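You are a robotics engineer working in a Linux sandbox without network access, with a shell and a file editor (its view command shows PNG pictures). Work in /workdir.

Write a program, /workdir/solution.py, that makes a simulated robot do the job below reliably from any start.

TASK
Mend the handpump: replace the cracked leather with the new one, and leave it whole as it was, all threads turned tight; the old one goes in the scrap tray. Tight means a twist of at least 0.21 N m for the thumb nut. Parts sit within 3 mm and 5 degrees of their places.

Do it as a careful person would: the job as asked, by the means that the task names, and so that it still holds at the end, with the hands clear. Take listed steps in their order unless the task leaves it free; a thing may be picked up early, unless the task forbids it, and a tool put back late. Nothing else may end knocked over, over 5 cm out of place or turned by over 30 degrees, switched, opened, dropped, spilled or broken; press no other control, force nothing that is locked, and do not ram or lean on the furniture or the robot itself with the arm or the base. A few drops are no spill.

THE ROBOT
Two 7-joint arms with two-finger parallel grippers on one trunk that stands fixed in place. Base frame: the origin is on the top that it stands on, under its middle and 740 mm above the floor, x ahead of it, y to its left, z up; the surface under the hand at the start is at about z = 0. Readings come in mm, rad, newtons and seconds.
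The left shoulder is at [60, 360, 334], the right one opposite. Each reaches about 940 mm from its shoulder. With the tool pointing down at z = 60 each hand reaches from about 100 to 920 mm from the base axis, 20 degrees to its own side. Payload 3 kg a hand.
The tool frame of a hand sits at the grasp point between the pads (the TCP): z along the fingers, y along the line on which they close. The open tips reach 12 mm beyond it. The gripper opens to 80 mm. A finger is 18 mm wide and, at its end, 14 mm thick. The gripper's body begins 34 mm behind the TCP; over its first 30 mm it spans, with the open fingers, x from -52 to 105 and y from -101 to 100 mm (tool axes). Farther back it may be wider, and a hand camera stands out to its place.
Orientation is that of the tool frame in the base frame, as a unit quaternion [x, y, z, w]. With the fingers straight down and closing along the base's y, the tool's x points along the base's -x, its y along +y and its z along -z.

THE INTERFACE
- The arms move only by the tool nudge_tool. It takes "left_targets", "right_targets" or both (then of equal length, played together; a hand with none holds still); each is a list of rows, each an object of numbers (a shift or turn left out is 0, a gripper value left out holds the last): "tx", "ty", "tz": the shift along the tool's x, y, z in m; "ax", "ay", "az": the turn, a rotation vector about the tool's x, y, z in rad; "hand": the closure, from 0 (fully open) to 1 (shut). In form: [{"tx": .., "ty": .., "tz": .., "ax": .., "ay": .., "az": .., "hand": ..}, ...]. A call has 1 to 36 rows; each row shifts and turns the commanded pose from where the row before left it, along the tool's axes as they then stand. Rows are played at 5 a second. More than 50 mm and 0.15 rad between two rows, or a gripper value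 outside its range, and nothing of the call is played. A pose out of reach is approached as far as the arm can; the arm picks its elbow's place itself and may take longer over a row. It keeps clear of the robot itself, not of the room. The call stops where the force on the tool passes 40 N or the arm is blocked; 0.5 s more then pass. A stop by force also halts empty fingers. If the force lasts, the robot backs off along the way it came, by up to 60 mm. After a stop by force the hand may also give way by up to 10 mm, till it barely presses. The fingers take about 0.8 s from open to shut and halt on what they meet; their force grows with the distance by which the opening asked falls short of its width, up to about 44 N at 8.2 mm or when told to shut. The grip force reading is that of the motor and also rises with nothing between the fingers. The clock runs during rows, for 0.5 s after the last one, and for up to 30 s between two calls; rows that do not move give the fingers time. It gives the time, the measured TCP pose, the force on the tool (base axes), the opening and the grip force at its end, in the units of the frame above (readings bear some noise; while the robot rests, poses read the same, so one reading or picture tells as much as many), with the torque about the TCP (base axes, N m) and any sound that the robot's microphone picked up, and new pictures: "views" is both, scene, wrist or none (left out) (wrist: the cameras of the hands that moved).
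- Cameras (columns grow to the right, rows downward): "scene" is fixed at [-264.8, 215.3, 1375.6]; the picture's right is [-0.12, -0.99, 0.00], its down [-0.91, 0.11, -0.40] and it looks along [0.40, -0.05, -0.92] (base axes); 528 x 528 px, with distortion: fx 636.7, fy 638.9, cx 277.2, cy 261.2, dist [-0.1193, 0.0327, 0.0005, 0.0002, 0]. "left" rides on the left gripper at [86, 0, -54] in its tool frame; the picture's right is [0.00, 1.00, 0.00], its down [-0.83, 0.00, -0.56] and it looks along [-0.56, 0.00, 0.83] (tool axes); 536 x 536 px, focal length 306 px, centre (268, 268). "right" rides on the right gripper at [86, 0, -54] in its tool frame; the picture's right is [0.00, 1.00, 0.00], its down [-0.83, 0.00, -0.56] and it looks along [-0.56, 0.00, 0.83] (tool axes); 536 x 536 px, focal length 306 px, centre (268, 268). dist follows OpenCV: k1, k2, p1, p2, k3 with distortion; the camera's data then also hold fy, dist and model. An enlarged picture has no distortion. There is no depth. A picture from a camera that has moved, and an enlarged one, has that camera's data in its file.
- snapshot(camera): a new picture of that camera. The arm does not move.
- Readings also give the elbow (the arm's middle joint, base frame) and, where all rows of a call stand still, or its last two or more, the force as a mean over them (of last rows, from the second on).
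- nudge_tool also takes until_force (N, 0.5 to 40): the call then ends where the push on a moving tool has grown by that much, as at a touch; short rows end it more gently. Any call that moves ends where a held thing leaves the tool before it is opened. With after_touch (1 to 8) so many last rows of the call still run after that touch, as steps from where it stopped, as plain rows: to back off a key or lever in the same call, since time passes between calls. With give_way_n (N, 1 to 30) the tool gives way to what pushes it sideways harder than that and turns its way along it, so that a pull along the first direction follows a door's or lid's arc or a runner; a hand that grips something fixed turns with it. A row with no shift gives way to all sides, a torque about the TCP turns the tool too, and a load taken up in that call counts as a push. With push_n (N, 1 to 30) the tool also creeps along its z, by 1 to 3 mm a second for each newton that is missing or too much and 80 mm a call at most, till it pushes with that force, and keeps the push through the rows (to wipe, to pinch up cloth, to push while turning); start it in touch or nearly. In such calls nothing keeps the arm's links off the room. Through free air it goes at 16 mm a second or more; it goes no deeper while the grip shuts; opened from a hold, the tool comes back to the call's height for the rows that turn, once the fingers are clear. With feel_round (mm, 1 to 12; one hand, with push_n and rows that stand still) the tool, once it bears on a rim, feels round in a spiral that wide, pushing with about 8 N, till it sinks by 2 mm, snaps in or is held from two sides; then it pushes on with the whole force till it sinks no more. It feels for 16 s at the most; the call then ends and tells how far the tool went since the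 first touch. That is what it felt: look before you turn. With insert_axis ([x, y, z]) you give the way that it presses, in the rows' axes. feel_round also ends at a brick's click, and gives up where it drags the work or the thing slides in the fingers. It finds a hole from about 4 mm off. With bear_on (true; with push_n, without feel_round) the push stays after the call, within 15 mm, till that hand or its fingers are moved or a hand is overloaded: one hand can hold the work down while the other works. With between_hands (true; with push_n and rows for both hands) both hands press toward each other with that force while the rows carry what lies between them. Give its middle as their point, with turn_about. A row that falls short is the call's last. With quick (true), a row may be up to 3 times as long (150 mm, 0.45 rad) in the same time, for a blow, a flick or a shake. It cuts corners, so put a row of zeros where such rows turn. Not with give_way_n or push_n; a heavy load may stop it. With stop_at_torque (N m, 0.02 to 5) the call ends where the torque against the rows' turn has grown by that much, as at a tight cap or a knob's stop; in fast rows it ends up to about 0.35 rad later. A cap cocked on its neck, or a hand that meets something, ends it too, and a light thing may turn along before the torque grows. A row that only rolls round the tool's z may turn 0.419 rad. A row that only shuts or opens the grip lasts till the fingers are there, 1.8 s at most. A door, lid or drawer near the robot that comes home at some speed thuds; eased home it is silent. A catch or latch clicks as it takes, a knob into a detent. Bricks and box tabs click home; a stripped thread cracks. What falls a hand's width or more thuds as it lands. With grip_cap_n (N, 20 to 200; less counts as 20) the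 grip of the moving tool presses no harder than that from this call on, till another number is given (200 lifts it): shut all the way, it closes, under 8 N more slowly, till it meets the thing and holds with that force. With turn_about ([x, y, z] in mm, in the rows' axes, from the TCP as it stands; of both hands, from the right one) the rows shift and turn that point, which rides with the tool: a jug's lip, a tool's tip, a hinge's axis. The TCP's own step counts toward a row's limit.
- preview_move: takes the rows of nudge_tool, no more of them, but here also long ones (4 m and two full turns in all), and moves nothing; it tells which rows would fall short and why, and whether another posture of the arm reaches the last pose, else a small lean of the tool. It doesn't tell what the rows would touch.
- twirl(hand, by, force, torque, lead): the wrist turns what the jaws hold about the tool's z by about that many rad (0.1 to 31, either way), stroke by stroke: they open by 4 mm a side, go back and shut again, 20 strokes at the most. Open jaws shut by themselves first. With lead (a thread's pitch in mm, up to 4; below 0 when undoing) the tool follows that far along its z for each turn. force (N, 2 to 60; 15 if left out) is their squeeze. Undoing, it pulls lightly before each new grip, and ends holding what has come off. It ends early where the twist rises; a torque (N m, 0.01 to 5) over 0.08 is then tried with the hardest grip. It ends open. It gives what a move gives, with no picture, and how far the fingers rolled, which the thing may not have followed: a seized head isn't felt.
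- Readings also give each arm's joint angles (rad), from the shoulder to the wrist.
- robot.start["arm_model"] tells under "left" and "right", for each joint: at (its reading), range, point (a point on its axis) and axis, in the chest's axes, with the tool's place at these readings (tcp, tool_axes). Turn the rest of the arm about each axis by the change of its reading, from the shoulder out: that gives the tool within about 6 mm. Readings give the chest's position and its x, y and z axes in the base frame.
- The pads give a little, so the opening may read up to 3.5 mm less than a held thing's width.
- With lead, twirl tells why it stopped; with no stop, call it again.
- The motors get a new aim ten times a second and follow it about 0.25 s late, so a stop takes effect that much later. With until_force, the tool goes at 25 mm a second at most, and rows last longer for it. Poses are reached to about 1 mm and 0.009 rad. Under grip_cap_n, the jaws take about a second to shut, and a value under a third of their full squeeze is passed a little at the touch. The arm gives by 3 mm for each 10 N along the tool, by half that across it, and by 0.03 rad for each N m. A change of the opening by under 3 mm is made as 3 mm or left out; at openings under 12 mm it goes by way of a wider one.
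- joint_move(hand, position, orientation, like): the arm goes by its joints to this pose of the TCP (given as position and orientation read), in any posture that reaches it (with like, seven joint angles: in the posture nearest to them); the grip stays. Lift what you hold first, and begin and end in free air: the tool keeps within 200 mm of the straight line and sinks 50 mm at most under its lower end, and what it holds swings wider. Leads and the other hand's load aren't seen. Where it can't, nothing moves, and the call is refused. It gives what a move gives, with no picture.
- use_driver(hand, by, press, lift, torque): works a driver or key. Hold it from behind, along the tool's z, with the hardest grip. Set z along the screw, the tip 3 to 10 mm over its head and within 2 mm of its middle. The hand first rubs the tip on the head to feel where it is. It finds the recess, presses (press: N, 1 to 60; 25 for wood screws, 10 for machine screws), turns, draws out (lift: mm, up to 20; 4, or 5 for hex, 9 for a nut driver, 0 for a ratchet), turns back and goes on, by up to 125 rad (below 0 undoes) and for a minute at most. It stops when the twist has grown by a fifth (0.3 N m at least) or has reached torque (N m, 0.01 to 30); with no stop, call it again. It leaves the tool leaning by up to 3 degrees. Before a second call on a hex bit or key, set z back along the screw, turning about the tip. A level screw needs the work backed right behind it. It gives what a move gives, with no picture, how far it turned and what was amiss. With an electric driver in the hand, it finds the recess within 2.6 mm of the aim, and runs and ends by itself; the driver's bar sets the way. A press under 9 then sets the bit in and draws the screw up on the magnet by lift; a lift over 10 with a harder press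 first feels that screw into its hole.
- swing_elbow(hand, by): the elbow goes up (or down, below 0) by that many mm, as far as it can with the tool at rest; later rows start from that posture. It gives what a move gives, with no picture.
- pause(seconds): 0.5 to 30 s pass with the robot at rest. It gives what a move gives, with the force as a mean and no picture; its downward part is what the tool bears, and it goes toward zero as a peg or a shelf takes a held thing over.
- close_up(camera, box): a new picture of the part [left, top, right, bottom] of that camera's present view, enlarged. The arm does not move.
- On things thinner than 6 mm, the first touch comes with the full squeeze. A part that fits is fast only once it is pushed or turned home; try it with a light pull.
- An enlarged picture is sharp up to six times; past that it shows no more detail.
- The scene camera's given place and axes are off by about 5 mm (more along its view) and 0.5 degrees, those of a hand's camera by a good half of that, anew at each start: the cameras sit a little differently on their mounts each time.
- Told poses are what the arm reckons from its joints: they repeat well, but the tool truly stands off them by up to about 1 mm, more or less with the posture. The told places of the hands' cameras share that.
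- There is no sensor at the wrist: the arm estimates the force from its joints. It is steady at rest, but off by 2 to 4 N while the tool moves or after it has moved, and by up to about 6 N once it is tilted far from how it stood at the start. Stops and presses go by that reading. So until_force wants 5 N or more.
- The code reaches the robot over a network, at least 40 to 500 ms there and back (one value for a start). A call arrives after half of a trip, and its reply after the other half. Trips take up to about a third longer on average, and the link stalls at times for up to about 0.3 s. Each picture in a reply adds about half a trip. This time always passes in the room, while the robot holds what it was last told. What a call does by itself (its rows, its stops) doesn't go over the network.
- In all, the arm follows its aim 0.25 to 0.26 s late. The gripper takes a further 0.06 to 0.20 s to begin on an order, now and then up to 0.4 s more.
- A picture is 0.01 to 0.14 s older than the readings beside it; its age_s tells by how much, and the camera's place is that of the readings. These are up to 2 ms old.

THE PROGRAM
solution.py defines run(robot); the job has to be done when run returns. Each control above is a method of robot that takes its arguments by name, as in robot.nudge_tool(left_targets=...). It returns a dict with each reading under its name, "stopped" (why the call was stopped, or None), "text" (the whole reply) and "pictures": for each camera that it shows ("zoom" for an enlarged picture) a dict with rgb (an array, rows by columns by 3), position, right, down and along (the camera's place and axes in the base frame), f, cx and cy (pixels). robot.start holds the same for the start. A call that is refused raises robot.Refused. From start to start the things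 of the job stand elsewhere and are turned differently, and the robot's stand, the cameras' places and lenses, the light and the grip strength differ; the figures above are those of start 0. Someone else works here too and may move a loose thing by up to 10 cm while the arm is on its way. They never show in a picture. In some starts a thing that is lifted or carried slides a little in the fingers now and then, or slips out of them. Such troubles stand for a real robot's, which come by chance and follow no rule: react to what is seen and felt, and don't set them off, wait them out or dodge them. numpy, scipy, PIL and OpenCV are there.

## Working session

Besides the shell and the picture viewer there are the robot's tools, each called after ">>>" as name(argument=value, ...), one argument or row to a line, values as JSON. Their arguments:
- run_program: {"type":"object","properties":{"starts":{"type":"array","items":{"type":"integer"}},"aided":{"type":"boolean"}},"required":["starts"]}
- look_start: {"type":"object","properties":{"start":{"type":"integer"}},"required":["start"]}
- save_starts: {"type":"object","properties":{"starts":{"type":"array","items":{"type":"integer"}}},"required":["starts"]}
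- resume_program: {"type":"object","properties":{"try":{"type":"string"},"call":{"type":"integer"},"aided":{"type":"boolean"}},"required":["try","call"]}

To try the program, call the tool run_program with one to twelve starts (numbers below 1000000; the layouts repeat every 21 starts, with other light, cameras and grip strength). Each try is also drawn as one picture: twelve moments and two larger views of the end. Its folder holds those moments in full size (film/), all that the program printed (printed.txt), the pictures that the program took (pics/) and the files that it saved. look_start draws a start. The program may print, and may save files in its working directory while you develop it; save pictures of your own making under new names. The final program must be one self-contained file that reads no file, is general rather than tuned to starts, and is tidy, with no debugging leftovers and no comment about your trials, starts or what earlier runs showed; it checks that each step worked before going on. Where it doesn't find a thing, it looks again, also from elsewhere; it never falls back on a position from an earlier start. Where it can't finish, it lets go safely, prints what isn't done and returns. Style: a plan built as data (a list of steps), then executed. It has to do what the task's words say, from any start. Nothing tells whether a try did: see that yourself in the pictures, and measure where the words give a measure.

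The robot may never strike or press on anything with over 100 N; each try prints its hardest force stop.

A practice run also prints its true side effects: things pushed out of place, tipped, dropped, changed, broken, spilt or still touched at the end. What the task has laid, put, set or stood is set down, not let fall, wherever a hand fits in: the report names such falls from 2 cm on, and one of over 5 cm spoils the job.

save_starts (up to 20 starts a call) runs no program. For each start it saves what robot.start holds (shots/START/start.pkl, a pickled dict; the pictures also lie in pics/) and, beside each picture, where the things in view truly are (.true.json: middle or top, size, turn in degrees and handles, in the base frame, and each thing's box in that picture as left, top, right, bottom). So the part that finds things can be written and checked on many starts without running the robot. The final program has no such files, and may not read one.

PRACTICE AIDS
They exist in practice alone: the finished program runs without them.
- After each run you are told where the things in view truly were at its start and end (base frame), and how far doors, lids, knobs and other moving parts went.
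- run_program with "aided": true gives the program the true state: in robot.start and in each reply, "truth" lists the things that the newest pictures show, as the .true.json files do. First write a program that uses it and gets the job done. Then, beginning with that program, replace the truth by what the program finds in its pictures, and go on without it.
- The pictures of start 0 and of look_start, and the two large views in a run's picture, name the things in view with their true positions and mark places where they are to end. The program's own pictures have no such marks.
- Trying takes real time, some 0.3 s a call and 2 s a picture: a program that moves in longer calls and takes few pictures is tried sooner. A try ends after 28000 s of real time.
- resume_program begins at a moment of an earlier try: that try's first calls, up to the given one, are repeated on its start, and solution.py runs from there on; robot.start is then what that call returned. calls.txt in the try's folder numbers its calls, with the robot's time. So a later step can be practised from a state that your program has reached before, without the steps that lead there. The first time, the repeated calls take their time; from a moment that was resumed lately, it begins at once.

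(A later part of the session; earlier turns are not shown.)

View /workdir/dev/v.jpg

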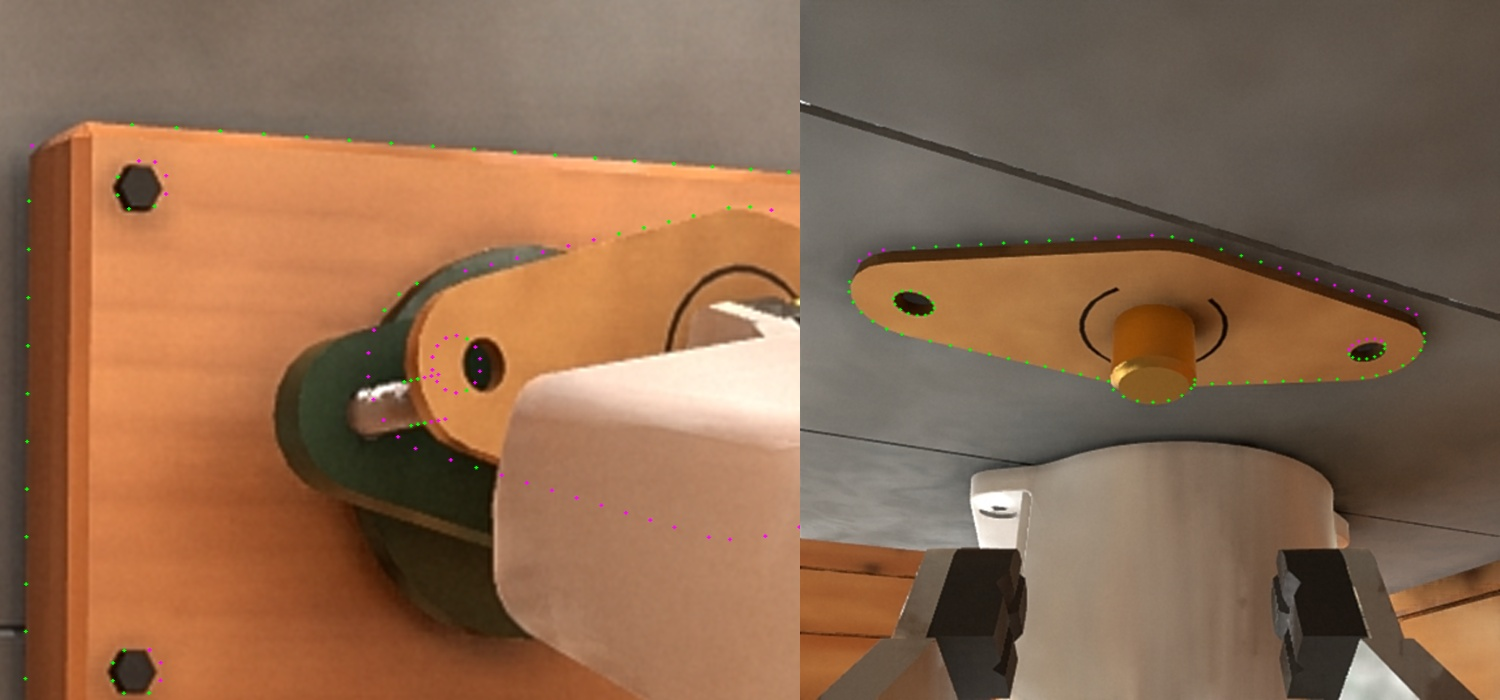

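```bash
cd /workdir && ls && wc -l src/*.py && cat dev/build.py && cat src/a_*.py src/b_*.py
```

```text
dev
pics
runs
shots
solution.py
src
start0
  172 src/a_geometry.py
   74 src/b_edges.py
  168 src/c_vision.py
  156 src/d_things.py
  306 src/e_arms.py
  112 src/f_routes.py
  164 src/g_scene.py
  386 src/h_job.py
 1538 total
import sys,glob,base64
# usage: build.py final | dev [state.pkl|-] [steps]
src=''.join(open(f).read() for f in sorted(glob.glob('/workdir/src/*.py')))
if sys.argv[1]!='final':
    res=base64.b64encode(open(sys.argv[2],'rb').read()).decode() if len(sys.argv)>2 and sys.argv[2]!='-' else None
    steps=eval(sys.argv[3]) if len(sys.argv)>3 else None
    src+="\nRESUME=%r\nSTEPS=%r\nTRACE='examine seek see_held start_route arrive reach_nut reach_for set_down set_aside thread_on feel_centre look_around make_safe'.split()\n"%(res,steps)
    if len(sys.argv)>4: src+=open(sys.argv[4]).read()
    src+=open('/workdir/dev/harness.py').read()
open('/workdir/solution.py','w').write(src); compile(src,'s','exec'); print(len(src.split('\n')),'lines')
"""Mend the handpump.

Both thumb nuts are undone and laid on the bench, the pump is lifted off, the cracked leather goes
to the scrap tray and the new one onto the studs; then the pump and the nuts go back and the nuts
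are turned tight.  Lengths are in mm and angles in degrees, except joint angles (rad).

A pose is a 4 x 4 matrix.  A stance is a pose of the tool whose jaws close level, written as
(x, y, z, azimuth, lean): the tool's x points to the azimuth, and the wrist leans that way.
"""
import itertools
from collections import namedtuple

import cv2
import numpy as np
from scipy.spatial.transform import Rotation

UP = np.array([0., 0., 1.])
SIDES = ('left', 'right')


class Trouble(Exception):
    """An attempt did not work out."""


# ---------------------------------------------------------------------------------------- geometry

def unit(v):
    return np.asarray(v, float) / np.linalg.norm(v, axis=-1, keepdims=True)


def wrap(angle):
    return (angle + 180.) % 360. - 180.


def heading(angle):
    return np.array([np.cos(np.radians(angle)), np.sin(np.radians(angle)), 0.])


def turn(axis, angle):
    return Rotation.from_euler(axis, angle, degrees=True).as_matrix()


def pose(place=(0, 0, 0), axes=np.eye(3)):
    T = np.eye(4)
    T[:3, :3], T[:3, 3] = axes, place
    return T


def level(x, y, z, yaw=0.):
    return pose((x, y, z), turn('z', yaw))


def inverse(T):
    return pose(-T[:3, :3].T @ T[:3, 3], T[:3, :3].T)


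def apply(T, points):
    return np.asarray(points, float) @ T[:3, :3].T + T[:3, 3]


def yaw_of(T):
    return np.degrees(np.arctan2(T[1, 0], T[0, 0]))


def tilt_of(T):
    return np.degrees(np.arccos(np.clip(T[2, 2], -1, 1)))


def apart(A, B):
    """Distance and angle between two poses."""
    angle = Rotation.from_matrix(A[:3, :3].T @ B[:3, :3]).magnitude()
    return np.linalg.norm(A[:3, 3] - B[:3, 3]), np.degrees(angle)


def stance(place, azimuth, lean):
    return np.array([*place, azimuth, lean], float)


def tool_pose(s):
    """The pose of a stance, or the poses of many."""
    (ca, cl), (sa, sl) = np.cos(np.radians(s.T[3:])), np.sin(np.radians(s.T[3:]))
    zero = 0 * ca
    return np.array([[ca * cl, sa * cl, -sl, zero], [sa, -ca, zero, zero],
                     [-ca * sl, -sa * sl, -cl, zero], [*s.T[:3], zero + 1]]).T


def stance_of(T, near=0.):
    azimuth = near + wrap(np.degrees(np.arctan2(T[0, 1], -T[1, 1])) - near)
    return stance(T[:3, 3], azimuth, np.degrees(np.arctan2(-T[:3, 2] @ heading(azimuth), -T[2, 2])))


def shifted(s, by):
    return s + np.r_[by, 0., 0.]


def raised(s, height):
    return shifted(s, height * UP)


def swung(s, angle):
    return s + [0., 0., 0., angle, 0.]


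def backed(s, distance):
    return shifted(s, -distance * tool_pose(s)[:3, 2])


def between(a, b, step, swing):
    """The stances after a up to b, at most `step` and `swing` apart; a and b may be many."""
    count = max(np.linalg.norm((b - a)[..., :3], axis=-1).max() / step,
                np.linalg.norm((b - a)[..., 3:], axis=-1).max() / swing)
    return np.linspace(a, b, max(1, int(np.ceil(count - 1e-6))) + 1)[1:]


# A solid is a rectangle with round corners, drawn out along its z and swollen on all sides.
Solid = namedtuple('Solid', 'pose half corner swell')


def block(low, high, corner=0., axes=np.eye(3)):
    low, high = np.array(low, float), np.array(high, float)
    return Solid(pose((low + high) / 2, axes), (high - low) / 2, corner, 0.)


def post(x, y, radius, low, high):
    return block((x - radius, y - radius, low), (x + radius, y + radius, high), radius)


def rod(a, b, radius):
    a, b = np.array(a, float), np.array(b, float)
    axes = Rotation.align_vectors([unit(b - a)], [UP])[0].as_matrix()
    return Solid(pose((a + b) / 2, axes), np.array([radius, radius, np.linalg.norm(b - a) / 2]), radius, 0.)


def ball(centre, radius):
    return Solid(pose(centre), np.zeros(3), 0., radius)


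def placed(T, solids, swell=0.):
    return [Solid(T @ s.pose, s.half, s.corner, s.swell + swell) for s in solids]


class Solids:
    """Distances from many points to the nearest of many solids."""

    def __init__(self, solids):
        poses = np.array([s.pose for s in solids], np.float32)
        self.axes = poses[:, :3, :3].transpose(1, 2, 0).reshape(3, -1)
        self.shift = np.einsum('ki,kij->jk', poses[:, :3, 3], poses[:, :3, :3]).reshape(-1)
        self.corner = np.array([s.corner for s in solids], np.float32)
        self.swell = np.array([s.swell for s in solids], np.float32)
        self.core = np.array([s.half - [s.corner, s.corner, 0] for s in solids], np.float32).T

    def distance(self, points):
        local = points.reshape(-1, 3).astype(np.float32) @ self.axes - self.shift
        out = np.maximum(np.abs(local).reshape(len(local), 3, -1) - self.core, 0) ** 2
        side = np.maximum(np.sqrt(out[:, 0] + out[:, 1]) - self.corner, 0)
        return (np.sqrt(side ** 2 + out[:, 2]) - self.swell).min(1).reshape(points.shape[:-1])

    def hide(self, points, eye):
        """Which points lie behind a solid, seen from `eye`."""
        reach = np.linalg.norm(eye - points, axis=1)
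        rays, gone = unit(eye - points), np.ones(len(points))
        hidden = np.zeros(len(points), bool)
        for _ in range(48):
            going = np.flatnonzero(~hidden & (gone < reach - 4))
            if not len(going):
                break
            free = self.distance(points[going] + gone[going, None] * rays[going])
            hidden[going] = free <= 0
            gone[going] += np.maximum(free, 1.5 + gone[going] / 30)
        return hidden


# ------------------------------------------------------------------------------ edges of the things

# An edge is a table of rows: point, tangent, outward direction, tone.  The tone says how the
# channels of a picture change on the way out, and how much any change at all counts.
DARK, LIGHT, WARM, BRASS, RED, ANY = range(6)
TONES = np.array([[6, 0, 0, 0], [-6, 0, 0, 0], [0, -3, -15, .25], [0, 0, -14, .5], [0, -9, 13, .15], [0, 0, 0, 1.]])
ANY_TONE = np.array([5., 14., 14.])


def edge_rows(points, tangents, outward, tone):
    points = np.asarray(points, float)
    return np.c_[points, np.broadcast_to(tangents, points.shape), np.broadcast_to(outward, points.shape),
                 np.full(len(points), tone)]


def segment(a, b, outward, tone, count=8):
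    return edge_rows(np.linspace(a, b, count), unit(np.subtract(b, a)), unit(outward), tone)


def circle(x, y, radius, count, start=0., end=360.):
    """An outline: points and outward normals in the plane z = 0."""
    normals = np.array([heading(a) for a in start + (np.arange(count) + .5) * (end - start) / count])
    return [x, y, 0] + radius * normals, normals


def hull(discs, spacing):
    """The outline of a belt laid anticlockwise round discs (x, y, radius)."""
    def bearing(a, b):
        return np.degrees(np.arctan2(b[1] - a[1], b[0] - a[0]) - np.arccos((a[2] - b[2]) / np.hypot(b[0] - a[0], b[1] - a[1])))
    parts = []
    for before, a, b in zip(np.roll(discs, 1, 0), discs, np.roll(discs, -1, 0)):
        end = bearing(a, b)
        sweep = (end - bearing(before, a)) % 360
        parts.append(circle(*a, max(1, int(np.radians(sweep) * a[2] / spacing * 1.5)), end - sweep, end))
        ends = [[d[0], d[1], 0] + d[2] * heading(end) for d in (a, b)]
        line = np.linspace(*ends, int(np.linalg.norm(ends[1] - ends[0]) / spacing) + 2)[1:-1]
        parts.append((line, np.broadcast_to(heading(end), line.shape)))
    return tuple(np.concatenate(p) for p in zip(*parts))


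def rectangle(x, y, corner, spacing):
    return hull([(i * (x - corner), j * (y - corner), corner) for i, j in ((1, 1), (-1, 1), (-1, -1), (1, -1))], spacing)


def rim(outline, z, tone, way=1.):
    """An outline at the top (way 1) or the bottom (way -1) of a thing, or round a level face (way 0)."""
    points, normals = outline
    return edge_rows(points + z * UP, np.cross(UP, normals), unit(normals + way * UP), tone)


def hole(x, radius, z, tone):
    points, normals = circle(x, 0, radius, 14)
    return rim((points, -normals), z, tone, 0.)


def silhouette(outline, low, high, eye, tone, ends=(True, True)):
    """The rims that bound an upright prism as seen from `eye`."""
    near = ((eye - outline[0]) * outline[1]).sum(1) > 0
    bottom, top = rim(outline, low, tone, -1.), rim(outline, high, tone)
    return np.r_[bottom[(near if eye[2] > low else ~near) & ends[0]], top[(~near if eye[2] > high else near) & ends[1]]]


def flanks(a, b, radius, eye, tone, count=6):
    """The two straight outlines of a cylinder from a to b."""
    a, b = np.array(a, float), np.array(b, float)
    axis = unit(b - a)
    sight = eye - a - ((eye - a) @ axis) * axis
    k = radius / max(np.linalg.norm(sight), radius)
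    if k > .8:
        return np.zeros((0, 10))
    normals = [k * unit(sight) + s * np.sqrt(1 - k * k) * np.cross(axis, unit(sight)) for s in (1, -1)]
    return np.concatenate([segment(a + radius * n, b + radius * n, n, tone, count) for n in normals])
```

```bash
cd /workdir && cat src/c_*.py src/d_*.py
```

```text
# ------------------------------------------------------------------------------------------ vision

def bilinear(image, uv):
    uv = (uv - .5).astype(np.float32)
    return cv2.remap(image, uv[..., 0], uv[..., 1], cv2.INTER_LINEAR, borderMode=cv2.BORDER_REPLICATE)


def told_camera(picture):
    axes = np.array([picture['right'], picture['down'], picture['along']], float).T
    return pose(picture['position'], Rotation.from_matrix(axes).as_matrix())


class View:
    """A picture with its camera; the channels are log brightness, redness and yellowness."""

    def __init__(self, picture, camera, screens=()):
        self.camera, self.eye, self.screens = camera, camera[:3, 3], list(screens)
        self.f, self.centre = picture['f'], np.array([picture['cx'], picture['cy']])
        self.size = np.array(picture['rgb'].shape[1::-1])
        r, g, b = cv2.split(cv2.GaussianBlur(picture['rgb'].astype(np.float32), (0, 0), .8))
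        total = r + g + b + 30
        self.channels = np.dstack([np.log(total), (r - g) / total, (g - b) / total])

    def project(self, points):
        local = (points - self.eye) @ self.camera[:3, :3]
        return self.centre + self.f * local[..., :2] / np.maximum(local[..., 2:], 1.)

    def inside(self, uv, border=3.):
        return ((uv > border) & (uv < self.size - border)).all(-1)

    def shift(self, change):
        self.camera = change @ self.camera
        self.eye = self.camera[:3, 3]

    def sees(self, points, solids):
        seen = self.inside(self.project(points))
        if self.screens + solids:
            seen[seen] = ~Solids(self.screens + solids).hide(points[seen], self.eye)
        return seen

    def from_above(self, corner, step):
        """The homography from the cells of a level grid to this picture."""
        lens = np.array([[self.f, 0, self.centre[0] - .5], [0, self.f, self.centre[1] - .5], [0, 0, 1]])
        return lens @ self.camera[:3, :3].T @ np.c_[[step, 0, 0], [0, step, 0], corner - self.eye]


def nudged(T, change):
    """The pose shifted along, and turned (in degrees) about, its own axes."""
    return T @ pose(change[:3], Rotation.from_rotvec(change[3:], degrees=True).as_matrix())


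class Probe:
    """The edges of a thing that one view should show, each with a line of pixels across it."""

    def __init__(self, view, kind, T, others):
        rows = kind.edges(apply(inverse(T), view.eye))
        rows = rows[view.sees(apply(T, rows[:, :3] + 2.5 * rows[:, 6:9]), placed(T, kind.solids) + others)]
        self.view, self.rows = view, rows
        self.pixels = view.f / np.linalg.norm(apply(T, rows[:, :3]) - view.eye, axis=1)

    def scan(self, T, reach, step):
        """Edge strength at offsets (pixels) across each edge, and how the edges move with the pose."""
        def at(pose_, shift=0.):
            return self.view.project(apply(pose_, self.rows[:, :3] + shift))
        uv = at(T)
        along = unit(at(T, .2 * self.rows[:, 3:6]) - uv + 1e-9)
        across = along[:, ::-1] * [1, -1]
        across *= np.where(((at(T, .2 * self.rows[:, 6:9]) - uv) * across).sum(1) < 0, -1, 1)[:, None]
        moves = np.stack([((at(nudged(T, .05 * e)) - uv) * across).sum(1) / .05 for e in np.eye(6)], 1)
        span = max(1, int(round(1.5 / step)))
        offsets = np.arange(-int(reach / step) - span, int(reach / step) + span + 1) * step
        line = uv[:, None] + offsets[:, None] * across[:, None]
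        profile = sum(bilinear(self.view.channels, line + k * along[:, None]) for k in (-2, -1, 0, 1, 2)) / 5
        rise = profile[:, 2 * span:] - profile[:, :-2 * span]
        tone = TONES[self.rows[:, 9].astype(int)]
        signed = np.einsum('nsc,nc->ns', rise, tone[:, :3])
        strength = np.maximum(signed + tone[:, 3:] * np.linalg.norm(rise * ANY_TONE, axis=2), 0)
        return offsets[span:-span], strength * self.view.inside(line[:, span:-span], 1), moves


def capture(probes, T, spans):
    """The pose within +-spans whose edges fall best on those in the pictures."""
    free = np.flatnonzero(spans)
    cells = max(4, int(round(9000 ** (1 / len(free)) / 2)))
    cells = min(cells, 20)
    grid = np.zeros(((2 * cells + 1) ** len(free), 6), np.float32)
    grid[:, free] = list(itertools.product(*[np.linspace(-spans[i], spans[i], 2 * cells + 1) for i in free]))
    score = -.01 * ((grid[:, free] / spans[free]) ** 2).sum(1)
    count = sum(len(p.rows) for p in probes)
    for probe in probes:
        moves = probe.scan(T, 1, 1.)[2]
        reach = min(np.percentile(np.abs(moves) @ spans, 90), 160) + 2
        offsets, strength, _ = probe.scan(T, reach, 1.)
        width = int(max(1., .3 * reach / cells)) * 2 + 1
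        soft = cv2.dilate(np.tanh(strength).astype(np.float32), np.ones((1, width)))
        index = np.clip(np.rint(grid @ moves.T.astype(np.float32) - offsets[0]), 0, len(offsets) - 1).astype(int)
        score += soft[np.arange(len(soft)), index].sum(1) / count
    return nudged(T, grid[score.argmax()].astype(float))


Fit = namedtuple('Fit', 'pose share count error')


def fit(views, kind, guess, spans, slack, others=()):
    """Refine a pose by the thing's edges.

    `spans` is how far to search and `slack` how far the pose may be expected to stray, both as
    three shifts and three turns in the thing's axes.  The result tells what share of the edges in
    sight was found, and the standard error of each of the six.
    """
    T, spans, slack = guess, np.array(spans, float), np.array(slack, float)

    def probes_at(T):
        probes = [Probe(v, kind, T, list(others)) for v in views]
        return [p for p in probes if len(p.rows)]
    for shrink in ((1., .3) if spans.any() else ()):
        probes = probes_at(T)
        if probes:
            T = capture(probes, T, spans * shrink)
    probes = probes_at(T)
    if sum(len(p.rows) for p in probes) < 12:
        return Fit(T, 0., 0, np.full(6, np.inf))
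    for window in (1.2, 1.2, .8, .6, .4, .4, .3, .3):
        found = [nearest_edges(p, T, window) for p in probes]
        miss, moves, weight = (np.concatenate(part) for part in zip(*found))
        stray = inverse(guess) @ T
        stray = np.r_[stray[:3, 3], Rotation.from_matrix(stray[:3, :3]).as_rotvec(degrees=True)]
        normal = moves.T @ (moves * weight[:, None]) + np.diag(slack ** -2)
        T = nudged(T, np.linalg.solve(normal, moves.T @ (weight * miss) - stray / slack ** 2))
    return Fit(T, np.mean(weight > 0), int(np.sum(weight > 0)), np.sqrt(np.diag(np.linalg.inv(normal))))


def nearest_edges(probe, T, window):
    """Per edge point: the miss in pixels, its change with the pose, and its weight."""
    tolerance = 1.2 + window * probe.pixels
    offsets, strength, moves = probe.scan(T, tolerance.max() + 2, .5)
    low, mid, high = strength[:, :-2], strength[:, 1:-1], strength[:, 2:]
    nearness = np.maximum(1 - (offsets[1:-1] / tolerance[:, None]) ** 2, 0)
    merit = ((mid >= low) & (mid > high) & (mid > .35)) * mid * nearness
    pick = np.arange(len(mid)), merit.argmax(1)
    bend = np.minimum(low[pick] - 2 * mid[pick] + high[pick], -1e-6)
    miss = offsets[1:-1][pick[1]] + .25 * np.clip((low[pick] - high[pick]) / bend, -1, 1)
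    noise = np.hypot(.6, .25 * probe.pixels)
    return miss, moves, (merit[pick] > 0) * np.tanh(mid[pick]) * nearness[pick] ** 2 / noise ** 2



def search(views, kind, low, high, z, step=5.):
    """Poses of an upright thing between two corners of the bench, the likeliest first."""
    shape = tuple(int(n) + 1 for n in (np.subtract(high, low) / step))
    rows = kind.edges(1e6 * UP)
    rows = rows[np.linspace(0, len(rows) - 1, min(len(rows), 44)).astype(int)]
    outward = rows[:, 6:9] * [kind.margin, kind.margin, 0] / np.sqrt(.5)
    yaws = np.arange(0, kind.period, 7.5)
    score = np.zeros((len(yaws), shape[1], shape[0]), np.float32)
    for view, tone in itertools.product(views, set(rows[:, 9])):
        image = cv2.GaussianBlur(view.channels @ TONES[int(tone), :3].astype(np.float32), (0, 0), 1.)
        for (k, yaw), i in itertools.product(enumerate(yaws), np.flatnonzero(rows[:, 9] == tone)):
            outer, inner = (cv2.warpPerspective(image, view.from_above(apply(level(*low, z, yaw), p), step), shape,
                                                flags=cv2.WARP_INVERSE_MAP | cv2.INTER_NEAREST, borderValue=np.nan)
                            for p in (rows[i, :3] + outward[i], rows[i, :3] - outward[i]))
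            rise = np.clip(outer - inner, -1, 1.25) - .25
            np.add(score[k], rise, out=score[k], where=np.isfinite(rise))
    best = score.max(0)
    rows_, columns = np.nonzero((best == cv2.dilate(best, np.ones((9, 9)))) & (best > .15 * len(rows)))
    return [level(low[0] + step * c, low[1] + step * r, z, yaws[score[:, r, c].argmax()])
            for r, c in sorted(zip(rows_, columns), key=lambda cell: -best[cell])]


# -------------------------------------------------------------------------------------- the things

# Each thing has its origin under its middle.  The x of the base, the pump and the leathers runs
# from stud to stud; their y points to the pump's lever and to the hinge of the leather's flap.
STUDS = (-62., 62.)
LEATHER_SEAT, PUMP_SEAT, NUT_SEAT, STUD_TOP, TRAY_FLOOR = 70., 74., 79., 95., 4.
THREAD = 7.5
PLATE = hull([(62, 0, 15.5), (0, 0, 30), (-62, 0, 15.5), (0, 0, 30)], 6.)
BOARD = rectangle(100, 60, 2., 10.)
TRAY_RIM = rectangle(100, 55, 9., 10.)
SHEET = pose((0, -29, 132), turn('x', -27))

# solids: what it fills; balls: the same for a carried thing; period: the turn that leaves its
# outline the same; margin: how far on either side of an edge the coarse search compares colours.
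Kind = namedtuple('Kind', 'edges solids balls period margin', defaults=((), (), 180., 6.))


def about(kind, pivot):
    """The same kind of thing with its origin at `pivot`."""
    back = inverse(pivot)

    def edges(eye):
        rows = kind.edges(apply(pivot, eye))
        return np.c_[apply(back, rows[:, :3]), rows[:, 3:6] @ pivot[:3, :3], rows[:, 6:9] @ pivot[:3, :3], rows[:, 9]]
    return Kind(edges, placed(back, kind.solids))


def plate_solids(low, high):
    flank = [Solid(level(i * 28.9, j * 8.2, (low + high) / 2, -i * j * 13.5), np.array([31, 14, (high - low) / 2]), 0., 0.)
             for i in (1, -1) for j in (1, -1)]
    return flank + [block((-77.5, -15.5, low), (77.5, 15.5, high), 15.5), post(0, 0, 30, low, high)]


def base_edges(eye):
    bolts = [silhouette(circle(i * 88, j * 47.5, 4.6, 8), 24, 28, eye, DARK) for i in (1, -1) for j in (1, -1)]
    studs = [flanks((x, 0, 81), (x, 0, 92), 4., eye, ANY) for x in STUDS]
    return np.concatenate([silhouette(BOARD, 0, 22, eye, WARM), *bolts, *studs])


def pump_edges(eye):
    holes = [hole(x, 5., 5, ANY) for x in STUDS]
    return np.concatenate([silhouette(PLATE, 0, 5, eye, BRASS), *holes,
                           silhouette(circle(0, 0, 25.7, 30), 101, 115.5, eye, BRASS),
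                           flanks((0, 0, 15), (0, 0, 90), 22., eye, BRASS, 10),
                           flanks((0, 0, 143.7), (0, 48, 148.5), 3.8, eye, ANY),
                           flanks((0, 56, 149.3), (0, 97, 153.4), 7.6, eye, ANY),
                           flanks((0, -30, 86), (0, -62, 88), 7.5, eye, BRASS)])


def leather_edges(tone):
    def edges(eye):
        holes = [hole(x, 5., 4, ANY) for x in STUDS]
        return np.concatenate([silhouette(PLATE, 0, 4, eye, tone), *holes,
                               silhouette(circle(0, 0, 11., 16), 4, 21, eye, ANY, (False, True))])
    return edges


def hinge_side(view, T):
    """Above 0 if a leather's flap has its hinge toward y: the dark cut is then on the other side."""
    darkness = []
    for middle in (90, 270):
        points, normals = circle(0, 0, 19.7, 12, middle - 24, middle + 24)
        line = apply(T, points[:, None] + np.linspace(-4, 4, 33)[:, None] * normals[:, None] + 4 * UP)
        seen = view.sees(line[:, 16] + UP, placed(T, LEATHER_SOLIDS))
        profile = bilinear(view.channels[..., 0].copy(), view.project(line))[seen]
        darkness.append(np.median(np.median(profile, 1) - profile.min(1)) if seen.sum() > 3 else .2)
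    return darkness[1] - darkness[0]


def nut_edges(eye):
    outline = circle(0, 0, 14.1, 28)
    return np.concatenate([rim(outline, 21, ANY, 0.), hole(0, 4.2, 21, LIGHT), silhouette(outline, 7, 21, eye, DARK, (True, False)),
                           flanks((0, 0, 9), (0, 0, 19), 14.4, eye, DARK, 5)])


def tray_edges(eye):
    return silhouette(TRAY_RIM, 0, 32, eye, RED)


def leaflet_edges(_):
    """Three sides of the sheet, and the outlines of three boards that are printed on it."""
    lines = [(LIGHT, (-210, 149), (-210, -149), (210, -149), (210, 149)),
             (DARK, (77, -52), (77, -124), (192, -124), (192, -52), (77, -52)),
             (DARK, (-192, 53), (-106, 22), (-71, 50)), (DARK, (-44, -114), (18, -135), (43, -113))]
    rows = []
    for tone, *corners in lines:
        corners = apply(SHEET, [(x, 0, z) for x, z in corners])
        for a, b in zip(corners, corners[1:]):
            rows.append(segment(a, b, np.cross(SHEET[:3, 1], b - a), tone, int(np.linalg.norm(b - a) / 12) + 3)[1:-1])
    return np.concatenate(rows)


def finger_edges(width):
    def edges(_):
        rows = []
        for s in (1, -1):
            def at(x, y, z):
                return x, s * (width / 2 + y), z
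            rows += [segment(at(9, 2.5, 8.3), at(9, 8, 8.3), (1, 0, 1), ANY),
                     segment(at(-9, 2, -6.15), at(-9, 8, -6.15), (-1, 0, -1), ANY),
                     segment(at(9, 9, 6.5), at(9, 9, -4.5), (0, s, 0), DARK, 12),
                     segment(at(6, 8.3, -6.3), at(-7, 8.3, -6.3), (0, s, 0), DARK, 12),
                     segment(at(9, 14.15, 6.5), at(9, 14.15, -4.5), (0, s, 0), ANY)]
        return np.concatenate(rows)
    return edges


def hand_solids(width):
    """What of a hand stands in its own camera's way."""
    half = width / 2
    pads = [block((-9.5, s * (half + 7) - 7.7, -7), (9.5, s * (half + 7) + 7.7, 9)) for s in (1, -1)]
    fingers = [rod((0, s * (half + 11), -6), (0, s * (half + 34), -40), 12.5) for s in (1, -1)]
    return pads + fingers + [block((-22, -100, -90), (22, 100, -33))]


PLATE_BALLS = [(x, 0, 6, r) for x, r in ((-62, 18), (-35, 24), (0, 31), (35, 24), (62, 18))]
LEATHER_SOLIDS = plate_solids(0, 4) + [post(0, 0, 11, 4, 22)]

BASE = Kind(base_edges, [block((-100, -60, 0), (100, 60, 22.5)), post(0, 0, 36, 22, 34), post(0, 0, 25, 24, 62),
                         *plate_solids(60, 70), *[post(x, 0, 4, 70, STUD_TOP) for x in STUDS]], margin=8.)
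PUMP = Kind(pump_edges,
            plate_solids(0, 5) + [post(0, 0, 22.5, 5, 101), post(0, 0, 25.7, 101, 115.5), post(0, 0, 18, 116, 122),
                                  block((-5, -8, 115), (5, 24, 147)), rod((0, -8, 143), (0, 54, 149), 4.),
                                  rod((0, 52, 149), (0, 101, 154), 8.), rod((0, 0, 85), (0, -74, 89), 8.),
                                  rod((0, -66, 90), (0, -73, 60), 8.5)],
            PLATE_BALLS + [(0, 0, z, 29) for z in (35, 70, 105)] + [(0, y, 140 + .15 * y, 16) for y in (0, 30, 60, 90)]
            + [(0, -45, 86, 14), (0, -70, 76, 20)], 360.)
NEW_LEATHER = Kind(leather_edges(WARM), LEATHER_SOLIDS, PLATE_BALLS)
OLD_LEATHER = Kind(leather_edges(DARK), LEATHER_SOLIDS, PLATE_BALLS)
NUT = Kind(nut_edges, [post(0, 0, 8.3, 0, 7), post(0, 0, 14, 7, 21)], [(0, 0, 11, 18)], 1., 5.)
ASSEMBLY = [BASE, about(PUMP, level(0, 0, -PUMP_SEAT)), *[about(NUT, level(x, 0, -NUT_SEAT)) for x in STUDS]]
HANDPUMP = Kind(lambda eye: np.concatenate([part.edges(eye) for part in ASSEMBLY]),
                [s for part in ASSEMBLY for s in part.solids], period=360., margin=7.)
TRAY = Kind(tray_edges, [block((-100, -55, 0), (100, 55, TRAY_FLOOR), 9.)]
            + [block((-95, s * 53.5 - 1.5, 0), (95, s * 53.5 + 1.5, 32)) for s in (1, -1)]
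            + [block((s * 98.5 - 1.5, -50, 0), (s * 98.5 + 1.5, 50, 32)) for s in (1, -1)], margin=8.)
LEAFLET = Kind(leaflet_edges, [*placed(SHEET, [block((-210, 1, -149), (210, 4, 149))]), block((-210, -25, 0), (210, 97, 130))],
               period=360., margin=9.)

BENCH = block((-2000, -2000, -500), (2000, 2000, 0))
WALLS = [block((630, -2000, 0), (1500, 2000, 2000)), block((-2000, -1500, 0), (2000, -545, 2000))]
MAST = [post(0, 0, 46, 0, 85), block((-100, -26, 84), (74, 26, 110)), rod((-8, 0, 100), (-190, 0, 860), 20),
        block((-260, -110, 800), (-50, 110, 1000))]


def foot_solids(y):
    return [block((-95, y - 97, 0), (134, y + 97, 25), 45), block((-85, y - 80, 0), (128, y + 80, 90), 55),
            post(60, y, 62, 0, 300)]


def foot_fence(y, leeway):
    """About the room round an arm's foot that the robot keeps its hands out of."""
    *blocks, pillar = foot_solids(y)
    return placed(np.eye(4), blocks, 18. - leeway) + [pillar, post(60, y, 67, 0, 180)._replace(swell=30. - leeway)]
```

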